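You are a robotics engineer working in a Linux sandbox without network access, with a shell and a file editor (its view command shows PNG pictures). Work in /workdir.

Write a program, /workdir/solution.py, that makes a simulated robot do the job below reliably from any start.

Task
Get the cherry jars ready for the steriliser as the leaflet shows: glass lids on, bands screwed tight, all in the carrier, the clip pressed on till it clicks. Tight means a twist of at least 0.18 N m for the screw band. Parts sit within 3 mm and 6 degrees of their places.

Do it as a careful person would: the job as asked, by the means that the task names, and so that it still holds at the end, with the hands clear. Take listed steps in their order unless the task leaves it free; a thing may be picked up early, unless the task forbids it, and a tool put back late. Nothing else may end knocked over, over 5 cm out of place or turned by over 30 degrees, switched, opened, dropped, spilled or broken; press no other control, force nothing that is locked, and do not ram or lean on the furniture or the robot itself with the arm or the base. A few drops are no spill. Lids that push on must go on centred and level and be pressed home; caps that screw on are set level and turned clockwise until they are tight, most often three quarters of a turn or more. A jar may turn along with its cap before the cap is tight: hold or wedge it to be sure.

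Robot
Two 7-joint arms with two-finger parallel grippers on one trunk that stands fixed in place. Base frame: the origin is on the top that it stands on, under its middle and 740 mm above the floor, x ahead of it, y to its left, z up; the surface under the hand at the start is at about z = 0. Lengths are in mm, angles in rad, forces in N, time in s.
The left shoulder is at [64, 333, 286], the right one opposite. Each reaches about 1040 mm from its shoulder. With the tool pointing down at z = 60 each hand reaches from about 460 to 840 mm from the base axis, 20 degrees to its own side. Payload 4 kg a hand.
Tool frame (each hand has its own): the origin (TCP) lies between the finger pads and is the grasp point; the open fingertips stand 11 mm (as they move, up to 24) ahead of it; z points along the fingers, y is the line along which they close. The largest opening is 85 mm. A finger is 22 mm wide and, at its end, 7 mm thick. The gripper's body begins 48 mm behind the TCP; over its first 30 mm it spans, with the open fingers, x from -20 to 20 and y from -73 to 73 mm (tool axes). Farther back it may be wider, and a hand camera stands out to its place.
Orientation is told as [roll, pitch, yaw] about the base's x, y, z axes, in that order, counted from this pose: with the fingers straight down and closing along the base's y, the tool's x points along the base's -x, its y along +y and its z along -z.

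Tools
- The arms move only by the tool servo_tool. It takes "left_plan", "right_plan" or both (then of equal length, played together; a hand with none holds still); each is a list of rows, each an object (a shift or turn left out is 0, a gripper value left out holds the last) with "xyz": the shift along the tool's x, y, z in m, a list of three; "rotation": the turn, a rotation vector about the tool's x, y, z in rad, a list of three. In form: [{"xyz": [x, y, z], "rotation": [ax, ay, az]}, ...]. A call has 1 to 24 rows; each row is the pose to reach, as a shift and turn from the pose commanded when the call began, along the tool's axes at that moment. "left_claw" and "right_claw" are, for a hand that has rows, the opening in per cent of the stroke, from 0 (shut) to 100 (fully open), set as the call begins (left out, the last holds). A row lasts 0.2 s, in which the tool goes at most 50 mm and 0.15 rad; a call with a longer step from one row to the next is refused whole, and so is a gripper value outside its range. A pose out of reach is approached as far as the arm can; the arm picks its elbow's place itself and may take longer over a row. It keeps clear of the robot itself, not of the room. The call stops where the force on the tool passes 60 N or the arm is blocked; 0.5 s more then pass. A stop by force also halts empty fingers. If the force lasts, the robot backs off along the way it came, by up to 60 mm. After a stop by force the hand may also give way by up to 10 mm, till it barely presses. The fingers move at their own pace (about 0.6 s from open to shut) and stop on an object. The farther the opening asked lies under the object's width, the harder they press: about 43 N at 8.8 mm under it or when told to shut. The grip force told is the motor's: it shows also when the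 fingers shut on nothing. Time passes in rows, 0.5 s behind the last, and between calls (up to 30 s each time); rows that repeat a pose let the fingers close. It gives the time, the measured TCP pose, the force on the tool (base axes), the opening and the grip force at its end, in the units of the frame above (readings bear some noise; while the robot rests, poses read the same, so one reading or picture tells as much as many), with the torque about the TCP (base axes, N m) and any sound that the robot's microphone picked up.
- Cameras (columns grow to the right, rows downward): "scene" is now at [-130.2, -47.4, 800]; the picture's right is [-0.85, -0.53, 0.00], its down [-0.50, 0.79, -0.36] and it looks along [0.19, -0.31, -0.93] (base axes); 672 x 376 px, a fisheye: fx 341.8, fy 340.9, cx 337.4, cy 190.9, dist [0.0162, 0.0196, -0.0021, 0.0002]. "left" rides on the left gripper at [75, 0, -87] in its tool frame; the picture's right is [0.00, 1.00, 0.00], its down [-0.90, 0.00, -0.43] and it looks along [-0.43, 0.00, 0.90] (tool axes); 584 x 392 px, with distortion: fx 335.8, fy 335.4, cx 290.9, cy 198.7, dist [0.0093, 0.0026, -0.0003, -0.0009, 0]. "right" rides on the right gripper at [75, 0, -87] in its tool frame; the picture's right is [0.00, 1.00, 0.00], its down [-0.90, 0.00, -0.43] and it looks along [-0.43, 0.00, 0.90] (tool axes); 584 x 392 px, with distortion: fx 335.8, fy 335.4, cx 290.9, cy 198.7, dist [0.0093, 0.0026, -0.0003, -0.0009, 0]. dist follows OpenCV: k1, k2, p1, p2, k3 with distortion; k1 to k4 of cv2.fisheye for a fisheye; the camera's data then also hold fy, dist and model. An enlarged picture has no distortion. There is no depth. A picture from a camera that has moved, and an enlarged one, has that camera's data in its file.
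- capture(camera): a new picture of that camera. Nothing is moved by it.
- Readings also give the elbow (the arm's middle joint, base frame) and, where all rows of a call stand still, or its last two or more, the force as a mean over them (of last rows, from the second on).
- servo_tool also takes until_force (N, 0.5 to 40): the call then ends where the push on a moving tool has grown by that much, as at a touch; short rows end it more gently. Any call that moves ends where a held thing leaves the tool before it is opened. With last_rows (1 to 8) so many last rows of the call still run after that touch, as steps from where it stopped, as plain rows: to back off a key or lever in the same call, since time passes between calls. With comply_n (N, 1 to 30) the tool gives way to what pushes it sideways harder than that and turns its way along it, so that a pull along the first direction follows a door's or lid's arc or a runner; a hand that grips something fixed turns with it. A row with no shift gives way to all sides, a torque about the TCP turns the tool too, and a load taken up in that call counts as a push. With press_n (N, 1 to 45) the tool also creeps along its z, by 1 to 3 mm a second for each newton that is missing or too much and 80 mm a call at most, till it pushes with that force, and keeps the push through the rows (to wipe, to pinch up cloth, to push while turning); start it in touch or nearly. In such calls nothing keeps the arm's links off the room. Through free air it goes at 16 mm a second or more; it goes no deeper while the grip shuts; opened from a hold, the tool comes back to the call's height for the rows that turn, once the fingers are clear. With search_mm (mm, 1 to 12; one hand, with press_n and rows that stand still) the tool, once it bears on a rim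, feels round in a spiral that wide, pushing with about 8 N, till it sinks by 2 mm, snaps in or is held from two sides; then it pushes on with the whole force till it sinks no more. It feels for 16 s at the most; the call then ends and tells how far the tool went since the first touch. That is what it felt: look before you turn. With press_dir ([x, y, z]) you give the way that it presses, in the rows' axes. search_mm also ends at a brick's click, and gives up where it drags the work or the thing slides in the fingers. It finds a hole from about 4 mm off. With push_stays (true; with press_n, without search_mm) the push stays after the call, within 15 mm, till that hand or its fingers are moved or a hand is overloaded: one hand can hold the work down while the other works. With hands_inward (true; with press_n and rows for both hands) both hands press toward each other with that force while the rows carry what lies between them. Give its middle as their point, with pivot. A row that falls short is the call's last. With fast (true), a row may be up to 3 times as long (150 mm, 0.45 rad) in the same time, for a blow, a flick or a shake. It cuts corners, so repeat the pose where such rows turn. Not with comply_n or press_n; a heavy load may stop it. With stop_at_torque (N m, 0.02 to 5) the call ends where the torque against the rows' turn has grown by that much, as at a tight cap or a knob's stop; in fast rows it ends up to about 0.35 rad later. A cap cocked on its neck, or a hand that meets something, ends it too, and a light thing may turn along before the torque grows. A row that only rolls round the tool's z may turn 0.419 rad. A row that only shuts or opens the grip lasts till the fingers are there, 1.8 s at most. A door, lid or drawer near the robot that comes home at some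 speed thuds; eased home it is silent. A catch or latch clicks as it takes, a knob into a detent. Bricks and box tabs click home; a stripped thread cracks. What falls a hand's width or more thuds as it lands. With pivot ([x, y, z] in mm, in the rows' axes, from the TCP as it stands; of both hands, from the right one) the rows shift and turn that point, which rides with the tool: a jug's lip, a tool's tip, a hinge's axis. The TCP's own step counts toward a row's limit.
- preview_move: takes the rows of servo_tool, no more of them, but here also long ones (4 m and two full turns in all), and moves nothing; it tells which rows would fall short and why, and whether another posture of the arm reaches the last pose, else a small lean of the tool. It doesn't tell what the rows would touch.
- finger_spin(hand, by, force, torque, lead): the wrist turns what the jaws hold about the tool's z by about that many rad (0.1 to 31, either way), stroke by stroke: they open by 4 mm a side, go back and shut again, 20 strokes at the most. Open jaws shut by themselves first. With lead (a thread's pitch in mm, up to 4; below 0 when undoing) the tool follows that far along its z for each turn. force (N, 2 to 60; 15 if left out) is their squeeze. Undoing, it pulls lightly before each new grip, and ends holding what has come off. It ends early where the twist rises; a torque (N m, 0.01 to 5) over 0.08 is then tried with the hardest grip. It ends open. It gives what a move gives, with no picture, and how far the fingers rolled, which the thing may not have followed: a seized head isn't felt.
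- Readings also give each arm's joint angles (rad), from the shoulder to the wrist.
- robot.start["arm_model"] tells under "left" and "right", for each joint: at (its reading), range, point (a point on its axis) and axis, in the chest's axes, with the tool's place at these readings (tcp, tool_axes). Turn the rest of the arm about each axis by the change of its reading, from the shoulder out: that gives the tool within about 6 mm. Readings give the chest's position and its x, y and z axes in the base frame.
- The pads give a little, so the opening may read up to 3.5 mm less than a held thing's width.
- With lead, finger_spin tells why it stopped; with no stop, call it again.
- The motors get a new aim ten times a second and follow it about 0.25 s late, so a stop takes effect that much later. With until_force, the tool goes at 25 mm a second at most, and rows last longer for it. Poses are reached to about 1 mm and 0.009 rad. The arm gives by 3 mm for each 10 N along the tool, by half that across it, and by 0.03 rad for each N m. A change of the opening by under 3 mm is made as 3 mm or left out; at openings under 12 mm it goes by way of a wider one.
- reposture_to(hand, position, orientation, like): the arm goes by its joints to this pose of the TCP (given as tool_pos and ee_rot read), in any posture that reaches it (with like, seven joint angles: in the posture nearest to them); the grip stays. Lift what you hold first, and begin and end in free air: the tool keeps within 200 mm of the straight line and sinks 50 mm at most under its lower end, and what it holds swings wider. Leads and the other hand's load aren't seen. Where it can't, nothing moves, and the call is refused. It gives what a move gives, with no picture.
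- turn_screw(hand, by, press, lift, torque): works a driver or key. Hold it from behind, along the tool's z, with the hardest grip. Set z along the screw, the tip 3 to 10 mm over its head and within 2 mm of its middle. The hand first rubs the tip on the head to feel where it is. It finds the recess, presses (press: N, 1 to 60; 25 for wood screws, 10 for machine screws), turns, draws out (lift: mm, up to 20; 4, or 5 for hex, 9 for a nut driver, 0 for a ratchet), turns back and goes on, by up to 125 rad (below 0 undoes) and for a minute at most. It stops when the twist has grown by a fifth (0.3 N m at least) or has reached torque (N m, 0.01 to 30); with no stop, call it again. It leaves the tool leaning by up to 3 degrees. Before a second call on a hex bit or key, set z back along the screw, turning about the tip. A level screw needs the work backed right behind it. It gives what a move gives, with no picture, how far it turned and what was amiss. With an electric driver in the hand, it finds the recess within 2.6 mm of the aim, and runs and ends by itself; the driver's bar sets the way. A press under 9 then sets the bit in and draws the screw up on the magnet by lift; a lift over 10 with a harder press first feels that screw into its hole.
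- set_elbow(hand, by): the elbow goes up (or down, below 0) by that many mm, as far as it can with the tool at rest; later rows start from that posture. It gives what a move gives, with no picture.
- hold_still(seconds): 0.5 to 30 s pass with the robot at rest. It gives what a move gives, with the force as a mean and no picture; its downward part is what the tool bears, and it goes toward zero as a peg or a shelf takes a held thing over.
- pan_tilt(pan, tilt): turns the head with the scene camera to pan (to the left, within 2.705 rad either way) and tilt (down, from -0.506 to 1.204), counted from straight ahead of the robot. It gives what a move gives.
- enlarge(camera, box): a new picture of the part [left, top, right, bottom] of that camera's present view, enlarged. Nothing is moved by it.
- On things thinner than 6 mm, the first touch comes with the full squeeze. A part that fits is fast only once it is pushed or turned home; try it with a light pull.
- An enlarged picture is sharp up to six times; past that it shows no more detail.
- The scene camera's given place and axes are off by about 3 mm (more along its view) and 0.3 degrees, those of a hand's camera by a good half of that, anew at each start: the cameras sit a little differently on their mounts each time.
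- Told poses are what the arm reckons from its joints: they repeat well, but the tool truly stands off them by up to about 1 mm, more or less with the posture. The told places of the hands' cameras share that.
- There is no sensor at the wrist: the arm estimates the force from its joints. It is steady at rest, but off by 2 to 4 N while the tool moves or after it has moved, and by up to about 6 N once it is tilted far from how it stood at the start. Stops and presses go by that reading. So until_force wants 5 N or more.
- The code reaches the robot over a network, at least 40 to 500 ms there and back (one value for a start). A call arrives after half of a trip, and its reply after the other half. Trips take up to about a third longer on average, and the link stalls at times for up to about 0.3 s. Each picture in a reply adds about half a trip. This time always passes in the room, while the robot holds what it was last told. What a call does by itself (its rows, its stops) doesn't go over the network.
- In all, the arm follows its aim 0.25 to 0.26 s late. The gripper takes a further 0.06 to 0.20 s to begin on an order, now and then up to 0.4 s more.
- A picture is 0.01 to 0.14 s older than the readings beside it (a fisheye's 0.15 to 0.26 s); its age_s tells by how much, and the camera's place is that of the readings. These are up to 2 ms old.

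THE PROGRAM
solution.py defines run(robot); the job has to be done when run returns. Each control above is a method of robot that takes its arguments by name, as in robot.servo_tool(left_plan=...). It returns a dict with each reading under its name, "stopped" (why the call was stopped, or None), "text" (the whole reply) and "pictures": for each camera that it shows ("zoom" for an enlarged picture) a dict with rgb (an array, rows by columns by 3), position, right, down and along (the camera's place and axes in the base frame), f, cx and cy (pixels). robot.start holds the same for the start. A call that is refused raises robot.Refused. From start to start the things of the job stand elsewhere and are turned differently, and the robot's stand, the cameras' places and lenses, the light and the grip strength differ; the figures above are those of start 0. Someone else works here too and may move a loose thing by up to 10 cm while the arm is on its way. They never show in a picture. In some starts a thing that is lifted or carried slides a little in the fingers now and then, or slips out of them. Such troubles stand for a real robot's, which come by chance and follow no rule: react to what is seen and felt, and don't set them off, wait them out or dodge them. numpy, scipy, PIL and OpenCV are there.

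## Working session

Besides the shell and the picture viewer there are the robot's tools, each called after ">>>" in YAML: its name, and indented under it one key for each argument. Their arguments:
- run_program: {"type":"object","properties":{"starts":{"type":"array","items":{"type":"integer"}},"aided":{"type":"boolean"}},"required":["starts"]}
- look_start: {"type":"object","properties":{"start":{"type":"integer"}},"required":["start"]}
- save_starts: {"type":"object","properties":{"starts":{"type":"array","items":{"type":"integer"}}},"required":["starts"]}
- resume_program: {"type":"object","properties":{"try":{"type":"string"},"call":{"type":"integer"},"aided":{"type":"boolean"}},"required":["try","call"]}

Start 0 reads:
time: 0.0
left_tool_pos: [369.1, -72.7, 379.0]
left_ee_rot: [-0.002, -0.002, 0.0]
left_force: [0.0, 0.0, 0.0]
left_wrist_torque: [0.0, 0.0, 0.0]
left_width: 85.1
left_gripper_force: 0.0
left_joint angles: [0.911, 0.48, -0.005, 0.997, 0.002, 1.663, 2.227]
left_elbow: [183.0, 179.8, 659.1]
right_tool_pos: [411.1, -552.8, 375.2]
right_ee_rot: [-0.002, 0.0, 0.002]
right_force: [0.0, 0.0, 0.0]
right_wrist_torque: [0.0, 0.0, 0.0]
right_width: 85.1
right_gripper_force: 0.0
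right_joint angles: [0.002, 0.281, 0.794, 1.379, -0.199, 1.56, -2.365]
right_elbow: [181.1, -337.1, 689.1]
chest position: [-0.0, 0.2, 285.8]
chest axes: [[1.0, 0.0003, 0.0], [-0.0003, 1.0, 0.0], [0.0, 0.0, 1.0]]
head pan, tilt: [-1.009, 1.201]
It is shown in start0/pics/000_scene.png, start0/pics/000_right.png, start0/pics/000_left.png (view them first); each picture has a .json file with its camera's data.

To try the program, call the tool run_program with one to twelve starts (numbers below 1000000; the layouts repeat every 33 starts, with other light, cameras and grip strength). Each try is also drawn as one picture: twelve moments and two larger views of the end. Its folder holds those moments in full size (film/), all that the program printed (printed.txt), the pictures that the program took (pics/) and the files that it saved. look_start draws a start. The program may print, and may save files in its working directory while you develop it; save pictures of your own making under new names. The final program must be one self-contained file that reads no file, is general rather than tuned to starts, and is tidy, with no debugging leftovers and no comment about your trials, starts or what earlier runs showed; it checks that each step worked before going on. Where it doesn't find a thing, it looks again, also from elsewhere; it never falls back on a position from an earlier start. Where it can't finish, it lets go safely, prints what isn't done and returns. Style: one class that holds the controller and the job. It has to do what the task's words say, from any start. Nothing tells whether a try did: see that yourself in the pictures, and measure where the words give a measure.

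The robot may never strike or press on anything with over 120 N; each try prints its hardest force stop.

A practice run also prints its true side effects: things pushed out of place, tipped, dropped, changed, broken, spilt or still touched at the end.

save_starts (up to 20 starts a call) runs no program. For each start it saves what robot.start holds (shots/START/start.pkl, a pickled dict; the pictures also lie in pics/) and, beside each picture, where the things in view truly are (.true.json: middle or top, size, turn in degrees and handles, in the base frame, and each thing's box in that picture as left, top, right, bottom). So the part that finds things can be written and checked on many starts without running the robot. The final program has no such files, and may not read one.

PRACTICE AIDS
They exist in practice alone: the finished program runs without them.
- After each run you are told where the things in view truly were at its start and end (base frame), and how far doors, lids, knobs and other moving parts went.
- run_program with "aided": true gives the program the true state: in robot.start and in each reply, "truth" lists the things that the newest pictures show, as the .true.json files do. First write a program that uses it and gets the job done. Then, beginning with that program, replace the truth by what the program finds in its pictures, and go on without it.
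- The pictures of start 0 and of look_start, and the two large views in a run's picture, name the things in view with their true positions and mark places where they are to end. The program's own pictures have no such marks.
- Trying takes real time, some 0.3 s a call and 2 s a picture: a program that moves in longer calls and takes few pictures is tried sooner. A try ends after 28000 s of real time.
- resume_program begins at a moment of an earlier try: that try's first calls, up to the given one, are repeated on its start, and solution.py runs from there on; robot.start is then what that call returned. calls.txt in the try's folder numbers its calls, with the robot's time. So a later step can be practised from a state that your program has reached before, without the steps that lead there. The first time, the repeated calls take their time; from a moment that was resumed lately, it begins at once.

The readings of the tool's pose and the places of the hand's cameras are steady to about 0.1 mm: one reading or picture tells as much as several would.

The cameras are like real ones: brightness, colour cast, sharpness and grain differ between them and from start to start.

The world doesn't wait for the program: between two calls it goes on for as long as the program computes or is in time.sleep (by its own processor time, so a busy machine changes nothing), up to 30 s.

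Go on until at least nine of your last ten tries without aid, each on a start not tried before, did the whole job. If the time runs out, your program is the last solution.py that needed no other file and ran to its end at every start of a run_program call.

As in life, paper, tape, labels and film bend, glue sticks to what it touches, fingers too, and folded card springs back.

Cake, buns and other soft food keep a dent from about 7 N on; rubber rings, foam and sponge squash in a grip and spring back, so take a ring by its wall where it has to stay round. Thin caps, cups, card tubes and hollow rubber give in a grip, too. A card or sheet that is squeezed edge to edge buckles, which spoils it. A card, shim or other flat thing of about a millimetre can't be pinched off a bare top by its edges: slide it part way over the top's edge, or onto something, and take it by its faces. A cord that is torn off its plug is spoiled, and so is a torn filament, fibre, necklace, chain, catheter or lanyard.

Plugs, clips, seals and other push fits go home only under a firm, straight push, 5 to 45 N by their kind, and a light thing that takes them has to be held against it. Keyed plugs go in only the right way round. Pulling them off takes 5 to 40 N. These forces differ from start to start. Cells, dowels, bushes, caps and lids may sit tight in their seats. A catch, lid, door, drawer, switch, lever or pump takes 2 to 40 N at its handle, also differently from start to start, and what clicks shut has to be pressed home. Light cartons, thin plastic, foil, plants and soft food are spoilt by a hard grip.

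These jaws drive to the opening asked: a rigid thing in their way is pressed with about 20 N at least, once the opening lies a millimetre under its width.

```bash
cd /workdir; ls -laR . | head -50; cat start0/pics/*.json; nproc; free -g; python3 -c "import cv2, numpy, scipy, PIL; print(cv2.__version__, numpy.__version__, scipy.__version__, PIL.__version__)"
```

```text
.:
total 16
drwxr-xr-x  4 agent agent 4096 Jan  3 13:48 .
drwxr-xr-x 22 root  root  4096 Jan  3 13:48 ..
drwxr-xr-x  2 agent agent 4096 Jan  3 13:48 pics
drwxr-xr-x  3 agent agent 4096 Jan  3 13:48 start0

./pics:
total 8
drwxr-xr-x 2 agent agent 4096 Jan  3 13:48 .
drwxr-xr-x 4 agent agent 4096 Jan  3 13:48 ..

./start0:
total 12
drwxr-xr-x 3 agent agent 4096 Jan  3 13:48 .
drwxr-xr-x 4 agent agent 4096 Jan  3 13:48 ..
drwxr-xr-x 2 agent agent 4096 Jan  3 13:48 pics

./start0/pics:
total 1040
drwxr-xr-x 2 agent agent   4096 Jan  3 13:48 .
drwxr-xr-x 3 agent agent   4096 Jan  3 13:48 ..
-rw-r--r-- 1 agent agent    273 Jan  1  1970 000_left.json
-rw-r--r-- 1 agent agent 363608 Jan  1  1970 000_left.png
-rw-r--r-- 1 agent agent    271 Jan  1  1970 000_right.json
-rw-r--r-- 1 agent agent 312405 Jan  1  1970 000_right.png
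-rw-r--r-- 1 agent agent    272 Jan  1  1970 000_scene.json
-rw-r--r-- 1 agent agent 361973 Jan  1  1970 000_scene.png
{"position": [294.2, -72.1, 466.4], "right": [-0.0021, 1.0, -0.0016], "down": [0.9025, 0.0025, 0.4306], "along": [0.4306, -0.0005, -0.9025], "f": 335.8, "cx": 290.9, "cy": 198.7, "fy": 335.4, "dist": [0.0093, 0.0026, -0.0003, -0.0009, 0], "model": "radial", "age_s": 0.037}{"position": [336.2, -552.4, 461.0], "right": [-0.0028, 1.0, -0.0014], "down": [0.9027, 0.0031, 0.4304], "along": [0.4304, -0.0, -0.9027], "f": 335.8, "cx": 290.9, "cy": 198.7, "fy": 335.4, "dist": [0.0093, 0.0026, -0.0003, -0.0009, 0], "model": "radial", "age_s": 0.047}{"position": [-130.2, -47.4, 800.0], "right": [-0.8464, -0.5325, 0.0], "down": [-0.4963, 0.7889, -0.3624], "along": [0.1929, -0.3067, -0.932], "f": 341.8, "cx": 337.4, "cy": 190.9, "fy": 340.9, "dist": [0.0162, 0.0196, -0.0021, 0.0002], "model": "fisheye", "age_s": 0.209}2
               total        used        free      shared  buff/cache   available
Mem:               3           0           3           0           0           3
Swap:              0           0           0
4.12.0 2.3.5 1.16.1 12.3.0
```

View /workdir/start0/pics/000_scene.png

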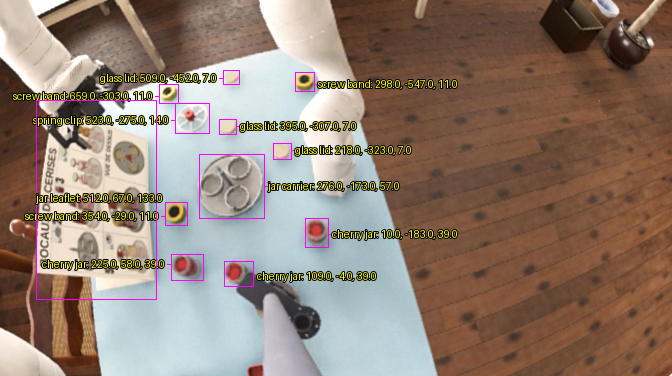

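View /workdir/start0/pics/000_right.png

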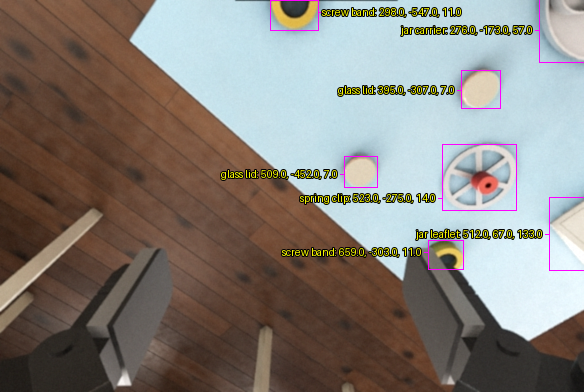

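View /workdir/start0/pics/000_left.png

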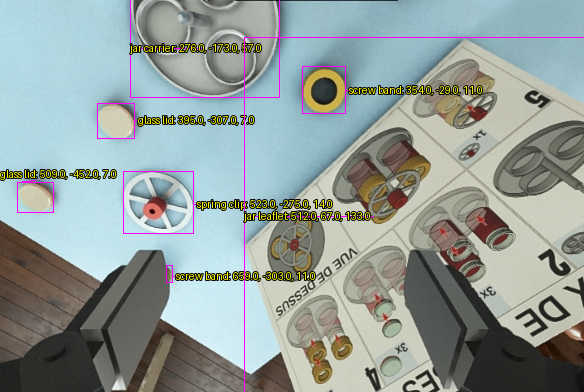

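>>> save_starts:
  starts: [0,1,2,3,4,5,6,7,8,9,10,11,12,13,14,15,16,17,18,19]

```text
shots/0: start.pkl, pics/000_scene.true.json, pics/000_right.true.json, pics/000_left.true.json
shots/1: start.pkl, pics/000_scene.true.json, pics/000_right.true.json, pics/000_left.true.json
shots/2: start.pkl, pics/000_scene.true.json, pics/000_right.true.json, pics/000_left.true.json
shots/3: start.pkl, pics/000_scene.true.json, pics/000_right.true.json, pics/000_left.true.json
shots/4: start.pkl, pics/000_scene.true.json, pics/000_right.true.json, pics/000_left.true.json
shots/5: start.pkl, pics/000_scene.true.json, pics/000_right.true.json, pics/000_left.true.json
shots/6: start.pkl, pics/000_scene.true.json, pics/000_right.true.json, pics/000_left.true.json
shots/7: start.pkl, pics/000_scene.true.json, pics/000_right.true.json, pics/000_left.true.json
shots/8: start.pkl, pics/000_scene.true.json, pics/000_right.true.json, pics/000_left.true.json
shots/9: start.pkl, pics/000_scene.true.json, pics/000_right.true.json, pics/000_left.true.json
shots/10: start.pkl, pics/000_scene.true.json, pics/000_right.true.json, pics/000_left.true.json
shots/11: start.pkl, pics/000_scene.true.json, pics/000_right.true.json, pics/000_left.true.json
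shots/12: start.pkl, pics/000_scene.true.json, pics/000_right.true.json, pics/000_left.true.json
shots/13: start.pkl, pics/000_scene.true.json, pics/000_right.true.json, pics/000_left.true.json
shots/14: start.pkl, pics/000_scene.true.json, pics/000_right.true.json, pics/000_left.true.json
shots/15: start.pkl, pics/000_scene.true.json, pics/000_right.true.json, pics/000_left.true.json
shots/16: start.pkl, pics/000_scene.true.json, pics/000_right.true.json, pics/000_left.true.json
shots/17: start.pkl, pics/000_scene.true.json, pics/000_right.true.json, pics/000_left.true.json
shots/18: start.pkl, pics/000_scene.true.json, pics/000_right.true.json, pics/000_left.true.json
shots/19: start.pkl, pics/000_scene.true.json, pics/000_right.true.json, pics/000_left.true.json
```

>>> look_start:
  start: 1

```text
time: 0.0
left_tool_pos: [540.8, -43.8, 330.9]
left_ee_rot: [0.0, 0.002, -0.001]
left_force: [0.0, 0.0, 0.0]
left_wrist_torque: [0.0, 0.0, 0.0]
left_width: 85.2
left_gripper_force: 0.0
left_joint angles: [0.648, 0.798, -0.037, 0.579, 0.026, 1.766, 2.475]
left_elbow: [303.0, 153.2, 580.1]
right_tool_pos: [409.1, -612.4, 318.6]
right_ee_rot: [0.0, 0.0, 0.0]
right_force: [0.0, 0.0, 0.0]
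right_wrist_torque: [0.0, 0.0, 0.0]
right_width: 85.2
right_gripper_force: 0.0
right_joint angles: [-0.492, 0.339, 0.278, 1.415, -0.093, 1.4, -2.372]
right_elbow: [181.9, -402.1, 682.1]
chest position: [-0.1, -0.2, 285.8]
chest axes: [[1.0, -0.0001, 0.0], [0.0001, 1.0, 0.0], [0.0, 0.0, 1.0]]
head pan, tilt: [0.178, 1.201]
pictures: runs/002_start1/pics/000_scene.png, runs/002_start1/pics/000_right.png, runs/002_start1/pics/000_left.png
```

```bash
cd /workdir; cat shots/0/pics/000_scene.true.json; echo; python3 -c "
import pickle
s=pickle.load(open('shots/0/start.pkl','rb'))
for k,v in s.items():
    if k=='pictures':
        for c,p in v.items(): print(c,{a:(b if a!='rgb' else b.shape) for a,b in p.items()})
    else: print(k,':',v)
"
```

```text
{"time_s": 0.0, "things": [{"name": "jar carrier", "centre": [276.0, -173.0, 57.0], "size": [174.0, 174.0, 113.0], "yaw": -55.0, "tilt": 0, "foot_top_z": [0.0, 113.0], "box": [199, 154, 264, 218]}, {"name": "cherry jar", "centre": [10.0, -183.0, 39.0], "size": [52.0, 52.0, 78.0], "yaw": 40.0, "tilt": 0, "foot_top_z": [0.0, 78.0], "box": [305, 218, 328, 247]}, {"name": "glass lid", "centre": [509.0, -452.0, 7.0], "size": [46.0, 46.0, 14.0], "yaw": -80.0, "tilt": 0, "foot_top_z": [0.0, 14.0], "box": [223, 70, 239, 84]}, {"name": "cherry jar", "centre": [109.0, -4.0, 39.0], "size": [52.0, 52.0, 78.0], "yaw": 32.0, "tilt": 0, "foot_top_z": [0.0, 78.0], "box": [224, 261, 253, 286]}, {"name": "glass lid", "centre": [395.0, -307.0, 7.0], "size": [46.0, 46.0, 14.0], "yaw": -29.0, "tilt": 0, "foot_top_z": [0.0, 14.0], "box": [219, 119, 236, 134]}, {"name": "cherry jar", "centre": [225.0, 58.0, 39.0], "size": [52.0, 52.0, 78.0], "yaw": 151.0, "tilt": 0, "foot_top_z": [0.0, 78.0], "box": [171, 254, 203, 280]}, {"name": "glass lid", "centre":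 [218.0, -323.0, 7.0], "size": [46.0, 46.0, 14.0], "yaw": 31.0, "tilt": 0, "foot_top_z": [0.0, 14.0], "box": [273, 143, 291, 159]}, {"name": "screw band", "centre": [354.0, -29.0, 11.0], "size": [55.0, 55.0, 21.0], "yaw": 47.0, "tilt": 0, "foot_top_z": [0.0, 21.0], "box": [165, 202, 187, 225]}, {"name": "screw band", "centre": [298.0, -547.0, 11.0], "size": [55.0, 55.0, 21.0], "yaw": -103.0, "tilt": 0, "foot_top_z": [0.0, 21.0], "box": [295, 72, 314, 91]}, {"name": "screw band", "centre": [659.0, -303.0, 11.0], "size": [55.0, 55.0, 21.0], "yaw": 34.0, "tilt": 0, "foot_top_z": [0.0, 21.0], "box": [159, 84, 178, 103]}, {"name": "spring clip", "centre": [523.0, -275.0, 14.0], "size": [104.0, 104.0, 28.0], "yaw": -46.0, "tilt": 0, "foot_top_z": [0.0, 28.0], "box": [175, 103, 209, 133]}, {"name": "jar leaflet", "centre": [512.0, 67.0, 133.0], "size": [420.0, 193.0, 265.0], "yaw": -44.0, "tilt": 0, "foot_top_z": [0.0, 265.0], "box": [36, 100, 156, 299]}]}
stopped : None
text : time: 0.0
left_tool_pos: [369.1, -72.7, 379.0]
left_ee_rot: [-0.002, -0.002, 0.0]
left_force: [0.0, 0.0, 0.0]
left_wrist_torque: [0.0, 0.0, 0.0]
left_width: 85.1
left_gripper_force: 0.0
left_joint angles: [0.911, 0.48, -0.005, 0.997, 0.002, 1.663, 2.227]
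left_elbow: [183.0, 179.8, 659.1]
right_tool_pos: [411.1, -552.8, 375.2]
right_ee_rot: [-0.002, 0.0, 0.002]
right_force: [0.0, 0.0, 0.0]
right_wrist_torque: [0.0, 0.0, 0.0]
right_width: 85.1
right_gripper_force: 0.0
right_joint angles: [0.002, 0.281, 0.794, 1.379, -0.199, 1.56, -2.365]
right_elbow: [181.1, -337.1, 689.1]
chest position: [-0.0, 0.2, 285.8]
chest axes: [[1.0, 0.0003, 0.0], [-0.0003, 1.0, 0.0], [0.0, 0.0, 1.0]]
head pan, tilt: [-1.009, 1.201]
time : 0.0
left_tool_pos : [369.1, -72.7, 379.0]
left_ee_rot : [-0.002, -0.002, 0.0]
left_force : [0.0, 0.0, 0.0]
left_wrist_torque : [0.0, 0.0, 0.0]
left_width : 85.1
left_gripper_force : 0.0
left_joint angles : [0.911, 0.48, -0.005, 0.997, 0.002, 1.663, 2.227]
left_elbow : [183.0, 179.8, 659.1]
right_tool_pos : [411.1, -552.8, 375.2]
right_ee_rot : [-0.002, 0.0, 0.002]
right_force : [0.0, 0.0, 0.0]
right_wrist_torque : [0.0, 0.0, 0.0]
right_width : 85.1
right_gripper_force : 0.0
right_joint angles : [0.002, 0.281, 0.794, 1.379, -0.199, 1.56, -2.365]
right_elbow : [181.1, -337.1, 689.1]
chest position : [-0.0, 0.2, 285.8]
chest axes : [[1.0, 0.0003, 0.0], [-0.0003, 1.0, 0.0], [0.0, 0.0, 1.0]]
head pan, tilt : [-1.009, 1.201]
scene {'position': array([-130.2,  -47.4,  800. ]), 'right': array([-0.8464, -0.5325,  0.    ]), 'down': array([-0.4963,  0.7889, -0.3624]), 'along': array([ 0.1929, -0.3067, -0.932 ]), 'f': 341.8, 'cx': 337.4, 'cy': 190.9, 'fy': 340.9, 'dist': array([ 0.0162,  0.0196, -0.0021,  0.0002]), 'model': 'fisheye', 'age_s': 0.209, 'rgb': (376, 672, 3)}
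right {'position': array([ 336.2, -552.4,  461. ]), 'right': array([-0.0028,  1.    , -0.0014]), 'down': array([0.9027, 0.0031, 0.4304]), 'along': array([ 0.4304, -0.    , -0.9027]), 'f': 335.8, 'cx': 290.9, 'cy': 198.7, 'fy': 335.4, 'dist': array([ 0.0093,  0.0026, -0.0003, -0.0009,  0.    ]), 'model': 'radial', 'age_s': 0.047, 'rgb': (392, 584, 3)}
left {'position': array([294.2, -72.1, 466.4]), 'right': array([-0.0021,  1.    , -0.0016]), 'down': array([0.9025, 0.0025, 0.4306]), 'along': array([ 4.306e-01, -5.000e-04, -9.025e-01]), 'f': 335.8, 'cx': 290.9, 'cy': 198.7, 'fy': 335.4, 'dist': array([ 0.0093,  0.0026, -0.0003, -0.0009,  0.    ]), 'model': 'radial', 'age_s': 0.037, 'rgb': (392, 584, 3)}
arm_model : {'left': {'at': [0.91089, 0.48014, -0.00524, 0.99711, 0.00227, 1.66278, 2.22617], 'range': [[-3.05433, 3.05433], [-2.19911, 2.19911], [-3.05433, 3.05433], [0.03491, 2.53073], [-3.05433, 3.05433], [-2.04204, 2.04204], [-3.05433, 3.05433]], 'point': [[60.0, 330.0, -128.3], [64.2, 333.3, 0.0], [128.8, 260.4, 186.6], [183.4, 179.8, 373.2], [304.8, 11.4, 392.8], [368.9, -72.3, 402.7], [369.0, -72.7, 235.2]], 'axis': [[0.0, 0.0, -1.0], [0.79, 0.613, 0.0], [0.2831, -0.3649, 0.887], [0.7929, 0.6093, -0.0024], [0.6068, -0.7893, 0.0935], [0.7928, 0.6095, -0.0001], [0.0009, -0.0014, -1.0]], 'slides': [False, False, False, False, False, False, False], 'tcp': [369.1, -72.9, 93.2], 'tool_axes': [[-1.0, 0.0, -0.0009], [0.0, 1.0, -0.0014], [0.0009, -0.0014, -1.0]]}, 'right': {'at': [0.00157, 0.2817, 0.79482, 1.37951, -0.19932, 1.56067, -2.36579], 'range': [[-3.05433, 3.05433], [-2.19911, 2.19911], [-3.05433, 3.05433], [0.03491, 2.53073], [-3.05433, 3.05433], [-2.04204, 2.04204], [-3.05433, 3.05433]], 'point': [[60.0, -330.0, -128.3], [60.0, -335.4, 0.0], [118.5, -341.7, 202.1],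 [181.4, -337.1, 402.9], [334.7, -478.4, 399.9], [410.5, -552.4, 399.0], [410.7, -552.5, 231.5]], 'axis': [[0.0, 0.0, 1.0], [-0.0016, 1.0, 0.0], [-0.278, -0.0005, -0.9606], [0.6845, 0.7015, -0.1984], [-0.7145, 0.6996, 0.0086], [0.6996, 0.7146, -0.0005], [-0.0007, 0.0014, 1.0]], 'slides': [False, False, False, False, False, False, False], 'tcp': [410.8, -552.7, 89.5], 'tool_axes': [[-1.0, -0.001, -0.0007], [-0.001, 1.0, -0.0014], [0.0007, -0.0014, -1.0]]}}
```

>>> save_starts:
  starts: [20,21,22,23,24,25,26,27,28,29,30,31,32]

```text
shots/20: start.pkl, pics/000_scene.true.json, pics/000_right.true.json, pics/000_left.true.json
shots/21: start.pkl, pics/000_scene.true.json, pics/000_right.true.json, pics/000_left.true.json
shots/22: start.pkl, pics/000_scene.true.json, pics/000_right.true.json, pics/000_left.true.json
shots/23: start.pkl, pics/000_scene.true.json, pics/000_right.true.json, pics/000_left.true.json
shots/24: start.pkl, pics/000_scene.true.json, pics/000_right.true.json, pics/000_left.true.json
shots/25: start.pkl, pics/000_scene.true.json, pics/000_right.true.json, pics/000_left.true.json
shots/26: start.pkl, pics/000_scene.true.json, pics/000_right.true.json, pics/000_left.true.json
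shots/27: start.pkl, pics/000_scene.true.json, pics/000_right.true.json, pics/000_left.true.json
shots/28: start.pkl, pics/000_scene.true.json, pics/000_right.true.json, pics/000_left.true.json
shots/29: start.pkl, pics/000_scene.true.json, pics/000_right.true.json, pics/000_left.true.json
shots/30: start.pkl, pics/000_scene.true.json, pics/000_right.true.json, pics/000_left.true.json
shots/31: start.pkl, pics/000_scene.true.json, pics/000_right.true.json, pics/000_left.true.json
shots/32: start.pkl, pics/000_scene.true.json, pics/000_right.true.json, pics/000_left.true.json
```

View /workdir/runs/002_start1/pics/000_scene.png

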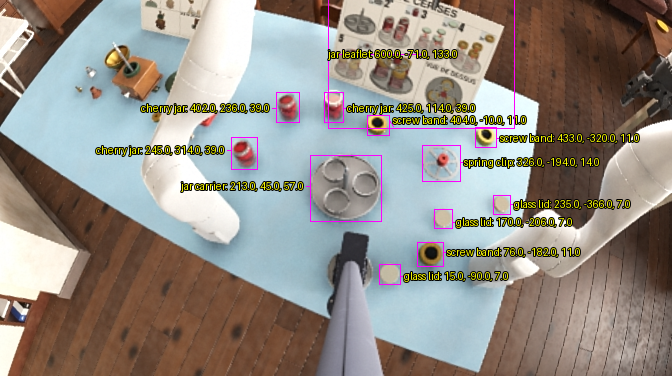

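```bash
cd /workdir; mkdir -p dev; cat > dev/mont.py <<'E'
import pickle, json, cv2, numpy as np
ims=[]
for s in range(33):
    d=pickle.load(open(f'shots/{s}/start.pkl','rb'))
    im=d['pictures']['scene']['rgb'][:,:,::-1].copy()
    cv2.putText(im,str(s),(5,25),0,0.9,(0,255,255),2)
    ims.append(im)
    print(s,d['left_tool_pos'],d['right_tool_pos'],d['head pan, tilt'],d['pictures']['scene']['position'], d['chest position'])
while len(ims)%9: ims.append(ims[0]*0)
for k in range(len(ims)//9):
    m=np.vstack([np.hstack(ims[k*9+r*3:k*9+r*3+3]) for r in range(3)])
    cv2.imwrite(f'dev/m{k}.jpg',m)
E
python3 dev/mont.py; python3 - <<'E'
import json,glob,collections
names=collections.Counter()
for s in range(33):
    T={}
    for c in ['scene','left','right']:
        for t in json.load(open(f'/workdir/shots/{s}/pics/000_{c}.true.json'))['things']:
            T[(t['name'],tuple(t['centre']))]=t
    print(s, ' '.join(f"{k[0].split()[-1]}{[int(x) for x in k[1][:2]]}".replace(' ','') for k in sorted(T)))
    for k,t in T.items(): names[(k[0],tuple(t['size']),tuple(t['foot_top_z']))]+=1
for k,v in sorted(names.items()): print(k,v)
E
```

```text
0 [369.1, -72.7, 379.0] [411.1, -552.8, 375.2] [-1.009, 1.201] [-130.2  -47.4  800. ] [-0.0, 0.2, 285.8]
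1 [540.8, -43.8, 330.9] [409.1, -612.4, 318.6] [0.178, 1.201] [-104.9    9.9  800. ] [-0.1, -0.2, 285.8]
2 [459.4, -16.4, 363.8] [394.2, -434.9, 327.8] [-0.284, 0.831] [-84.  -22.2 825.2] [-0.1, -0.1, 285.9]
3 [456.7, -47.9, 398.8] [467.9, -417.9, 318.4] [-0.298, 1.201] [-106.6  -16.5  800. ] [0.1, -0.0, 285.9]
4 [426.1, 174.1, 352.3] [473.6, -266.4, 296.2] [0.684, 1.145] [-113.6   37.9  803.1] [0.1, 0.1, 285.9]
5 [459.1, -27.5, 383.0] [392.3, -488.6, 379.0] [-0.445, 1.082] [-102.   -27.7  807. ] [0.0, 0.2, 285.9]
6 [456.2, -58.1, 367.6] [396.4, -371.7, 305.5] [-0.475, 1.201] [-110.3  -25.6  800. ] [0.3, -0.1, 285.8]
7 [434.5, 326.9, 326.3] [367.6, -81.1, 386.5] [0.96, 1.201] [-127.9   45.9  800. ] [-0.0, -0.0, 285.9]
8 [541.7, 41.8, 297.7] [371.8, -270.3, 333.4] [0.173, 1.014] [-92.2  11.9 811.6] [-0.1, 0.1, 285.9]
9 [459.7, -7.3, 399.0] [384.4, -488.2, 333.8] [-0.171, 1.1] [-97.8 -10.8 806. ] [-0.1, 0.1, 285.6]
10 [365.1, 91.1, 341.7] [317.6, -201.2, 384.4] [0.586, 1.037] [-103.9   37.2  810. ] [0.1, -0.1, 285.7]
11 [369.5, -70.2, 369.3] [431.4, -525.7, 356.7] [-0.185, 1.033] [-93.5 -12.5 810.3] [0.0, 0.2, 285.7]
12 [457.2, -47.5, 373.1] [414.7, -627.6, 317.7] [-0.525, 1.031] [-101.4  -33.9  810.4] [-0.0, 0.1, 285.9]
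13 [542.8, -29.8, 312.5] [411.4, -629.9, 296.5] [-0.14, 1.201] [-104.7   -7.7  800. ] [0.0, -0.1, 285.6]
14 [542.6, -27.4, 300.1] [351.0, -519.7, 367.0] [0.185, 1.131] [-100.1   11.3  804. ] [-0.1, -0.0, 285.8]
15 [452.3, -82.6, 308.2] [406.6, -477.9, 332.7] [-0.066, 0.763] [-77.8  -5.5 830.7] [-0.0, 0.1, 285.7]
16 [458.4, 35.4, 395.2] [362.7, -282.6, 378.3] [-0.003, 1.08] [-9.550e+01 -3.000e-01  8.072e+02] [-0.0, 0.1, 285.6]
17 [543.5, -9.1, 335.4] [454.5, -431.4, 338.7] [0.202, 0.956] [-89.1  14.5 815.7] [-0.2, 0.1, 285.7]
18 [458.9, -24.4, 364.8] [412.4, -472.5, 321.0] [-0.435, 0.927] [-92.9 -31.2 817.8] [-0.1, 0.1, 285.8]
19 [455.6, 61.5, 387.0] [452.5, -301.4, 359.9] [0.119, 1.201] [-104.5    6.6  800. ] [-0.1, -0.1, 285.8]
20 [452.3, -83.1, 317.7] [423.3, -506.4, 332.2] [-0.054, 0.749] [-77.1  -4.5 831.8] [-0.0, -0.1, 285.7]
21 [459.2, 19.8, 361.3] [406.5, -470.0, 353.3] [0.372, 1.054] [-98.3  24.1 808.9] [-0.2, -0.1, 285.8]
22 [425.4, 173.7, 341.7] [405.0, -218.3, 363.0] [0.611, 1.201] [-114.2   32.   800. ] [-0.1, 0.2, 285.7]
23 [455.6, -61.5, 371.4] [423.4, -622.4, 295.7] [-0.412, 1.052] [-99.3 -26.6 808.9] [0.2, -0.0, 285.6]
24 [455.6, -60.1, 395.4] [354.0, -474.6, 390.6] [-0.272, 1.201] [-106.1  -15.   800. ] [0.0, -0.1, 285.9]
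25 [543.2, 14.8, 333.1] [373.7, -268.0, 333.6] [0.079, 1.201] [-104.3    4.4  800. ] [-0.0, -0.0, 285.7]
26 [448.6, 102.3, 305.2] [455.7, -295.9, 328.2] [0.045, 1.133] [-99.2   2.7 803.9] [0.0, -0.0, 285.8]
27 [369.1, -72.6, 337.7] [411.4, -473.1, 304.8] [-0.3, 1.084] [-98.6 -19.  807. ] [0.1, -0.0, 285.9]
28 [454.5, -70.0, 374.5] [415.5, -469.4, 379.9] [-0.283, 0.812] [-83.1 -22.4 826.7] [-0.1, -0.0, 285.6]
29 [457.7, -42.3, 398.0] [320.0, -330.4, 394.0] [-0.084, 1.122] [-98.6  -5.2 804.5] [-0.1, -0.0, 285.8]
30 [458.8, -40.3, 382.7] [426.5, -538.6, 331.9] [-0.288, 0.84] [-84.5 -22.3 824.4] [0.0, 0.0, 285.7]
31 [452.5, -81.8, 296.8] [441.4, -623.9, 317.7] [-0.606, 0.759] [-92.2 -46.9 830.9] [0.1, -0.2, 285.9]
32 [459.4, 14.8, 376.4] [379.3, -259.9, 335.7] [-0.459, 1.047] [-100.2  -29.5  809.4] [0.1, 0.1, 285.8]
0 jar[10,-183] jar[109,-4] jar[225,58] lid[218,-323] lid[395,-307] lid[509,-452] carrier[276,-173] leaflet[512,67] band[298,-547] band[354,-29] band[659,-303] clip[523,-275]
1 jar[245,314] jar[402,236] jar[425,114] lid[15,-90] lid[170,-206] lid[235,-366] carrier[213,45] leaflet[600,-71] band[76,-182] band[404,-10] band[433,-320] clip[326,-194]
2 jar[169,-14] jar[286,101] jar[376,27] lid[78,-227] lid[258,-519] lid[358,-525] carrier[334,-130] leaflet[632,-194] band[115,-126] band[165,-429] band[181,-285] clip[335,-416]
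3 jar[223,223] jar[241,363] jar[421,238] lid[218,-115] lid[259,-303] lid[370,-296] carrier[352,43] leaflet[624,98] band[78,-164] band[330,234] band[497,-299] clip[457,-150]
4 jar[-109,173] jar[-25,420] jar[4,222] lid[79,-161] lid[230,-149] lid[233,-248] carrier[115,117] leaflet[394,273] band[231,221] band[301,-198] band[395,-140] clip[337,-6]
5 jar[146,49] jar[200,166] jar[329,149] lid[246,-251] lid[445,-111] carrier[227,-94] leaflet[639,-150] band[85,-229] band[337,-463] band[345,-272] clip[460,-334]
6 jar[-45,-129] jar[-29,143] jar[66,220] lid[254,-366] lid[453,-219] lid[535,-245] carrier[218,27] leaflet[384,213] band[156,-280] band[383,-165] band[573,-123] clip[451,-31]
7 jar[-110,400] jar[-106,175] jar[-50,239] lid[202,-139] lid[218,-29] lid[429,-94] carrier[111,138] leaflet[350,331] band[86,-106] band[156,-218] band[256,188] clip[326,40]
8 jar[227,398] jar[308,318] jar[454,375] lid[257,-156] lid[313,-237] lid[383,-54] carrier[307,75] leaflet[637,131] band[180,-180] band[450,165] band[470,-248] clip[499,-61]
9 jar[242,132] jar[367,245] jar[445,127] lid[205,-48] lid[227,-171] lid[237,-383] carrier[372,-29] leaflet[633,-60] band[144,-154] band[262,-267] band[438,-391] clip[404,-237]
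10 jar[171,355] jar[350,248] jar[429,349] lid[172,-151] lid[198,-71] lid[276,-181] carrier[262,90] leaflet[621,64] band[364,-221] band[416,168] band[449,-204] clip[377,-78]
11 jar[90,-137] jar[133,-1] jar[215,177] lid[330,-284] lid[448,-544] lid[616,-354] carrier[274,-120] leaflet[515,91] band[283,-426] band[344,23] band[623,-198] clip[510,-149]
12 jar[160,104] jar[274,95] jar[395,110] lid[149,-360] lid[170,-66] lid[320,-318] carrier[351,-53] leaflet[630,-73] band[194,-276] band[258,-448] band[516,-401] clip[416,-233]
13 jar[-1,198] jar[46,126] jar[138,102] lid[48,-161] lid[318,-324] lid[345,-420] carrier[234,-66] leaflet[448,169] band[281,102] band[421,-349] band[624,-112] clip[452,-202]
14 jar[284,159] jar[367,121] jar[390,298] lid[164,-20] lid[418,-381] lid[520,-366] carrier[347,-74] leaflet[629,-42] band[42,-98] band[276,-235] band[326,-329] clip[450,-261]
15 jar[152,-76] jar[171,29] jar[245,93] lid[277,-432] lid[438,-511] lid[671,-218] carrier[339,-148] leaflet[516,78] band[209,-316] band[397,-403] band[520,-411] clip[531,-242]
16 jar[270,236] jar[443,331] jar[470,167] lid[172,-122] lid[315,-317] lid[529,-206] carrier[276,61] leaflet[650,119] band[207,-294] band[316,-160] band[500,70] clip[497,-89]
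17 jar[347,-6] jar[379,116] jar[461,247] lid[307,-272] lid[444,-314] lid[452,-189] carrier[192,-15] leaflet[643,-129] band[107,-205] band[250,-391] band[315,-160] clip[445,-58]
18 jar[232,165] jar[342,131] jar[467,187] lid[298,-471] lid[324,-314] lid[405,-269] carrier[349,-91] leaflet[658,-56] band[224,-368] band[402,-438] band[494,-416] clip[503,-270]
19 jar[-118,294] jar[-89,391] jar[130,-20] lid[86,-164] lid[149,-275] lid[165,-155] carrier[148,176] leaflet[356,243] band[264,21] band[286,-259] band[307,-141] clip[409,-74]
20 jar[218,138] jar[316,159] jar[401,146] lid[156,-295] lid[272,-363] lid[296,-229] carrier[246,-37] leaflet[588,32] band[426,-375] band[427,-83] band[542,-369] clip[435,-263]
21 jar[185,44] jar[191,302] jar[405,307] lid[260,-390] lid[290,-112] lid[313,-222] carrier[366,85] leaflet[665,45] band[226,-301] band[388,-305] band[545,-309] clip[454,-183]
22 jar[100,181] jar[364,297] jar[390,434] lid[141,-201] lid[283,-4] lid[306,-141] carrier[325,140] leaflet[615,153] band[89,27] band[444,-264] band[464,140] clip[434,-76]
23 jar[220,166] jar[320,328] jar[328,173] lid[192,29] lid[251,-382] lid[341,-258] carrier[374,-25] leaflet[603,34] band[149,-182] band[221,-283] band[432,-254] clip[567,-267]
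24 jar[197,118] jar[511,-7] jar[559,117] lid[95,-139] lid[164,-357] lid[246,-424] carrier[271,-65] leaflet[649,-179] band[261,-535] band[391,-442] band[473,-101] clip[321,-283]
25 jar[123,175] jar[240,357] jar[305,266] lid[127,-244] lid[197,-198] lid[334,-174] carrier[300,2] leaflet[605,58] band[411,179] band[422,-341] band[513,-309] clip[465,-178]
26 jar[272,325] jar[386,428] jar[430,270] lid[241,-76] lid[281,-157] lid[448,13] carrier[272,100] leaflet[606,126] band[72,-213] band[338,-235] band[361,-71] clip[587,-182]
27 jar[-62,-119] jar[-32,130] jar[221,-7] lid[289,-341] lid[550,-309] carrier[149,-201] leaflet[441,31] band[248,-488] band[318,-87] band[433,-339] clip[361,-252]
28 jar[209,35] jar[278,122] jar[479,40] lid[153,-287] lid[187,-116] lid[212,-204] carrier[388,-154] leaflet[617,-227] band[23,-456] band[231,-542] band[231,-345] clip[412,-399]
29 jar[236,214] jar[422,212] jar[470,121] lid[112,-47] lid[303,-344] lid[536,-291] carrier[320,-14] leaflet[632,25] band[184,-365] band[280,-222] band[388,-348] clip[397,-191]
30 jar[306,381] jar[319,140] jar[406,293] lid[114,-164] lid[157,-12] lid[283,-200] carrier[309,-26] leaflet[636,68] band[172,-372] band[379,-317] band[477,-343] clip[444,-190]
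31 jar[223,149] jar[304,208] jar[384,226] lid[186,-409] lid[303,-196] lid[402,-215] carrier[307,0] leaflet[613,93] band[167,-225] band[308,-410] band[474,-113] clip[566,-270]
32 jar[171,183] jar[262,160] jar[424,154] lid[123,-25] lid[282,-145] lid[478,-6] carrier[314,-11] leaflet[648,-9] band[122,-159] band[237,-333] band[335,-283] clip[463,-241]
('cherry jar', (52.0, 52.0, 78.0), (0.0, 78.0)) 99
('glass lid', (46.0, 46.0, 14.0), (0.0, 14.0)) 97
('jar carrier', (174.0, 174.0, 113.0), (0.0, 113.0)) 33
('jar leaflet', (420.0, 193.0, 265.0), (0.0, 265.0)) 33
('screw band', (55.0, 55.0, 21.0), (0.0, 21.0)) 99
('spring clip', (104.0, 104.0, 28.0), (0.0, 28.0)) 33
```

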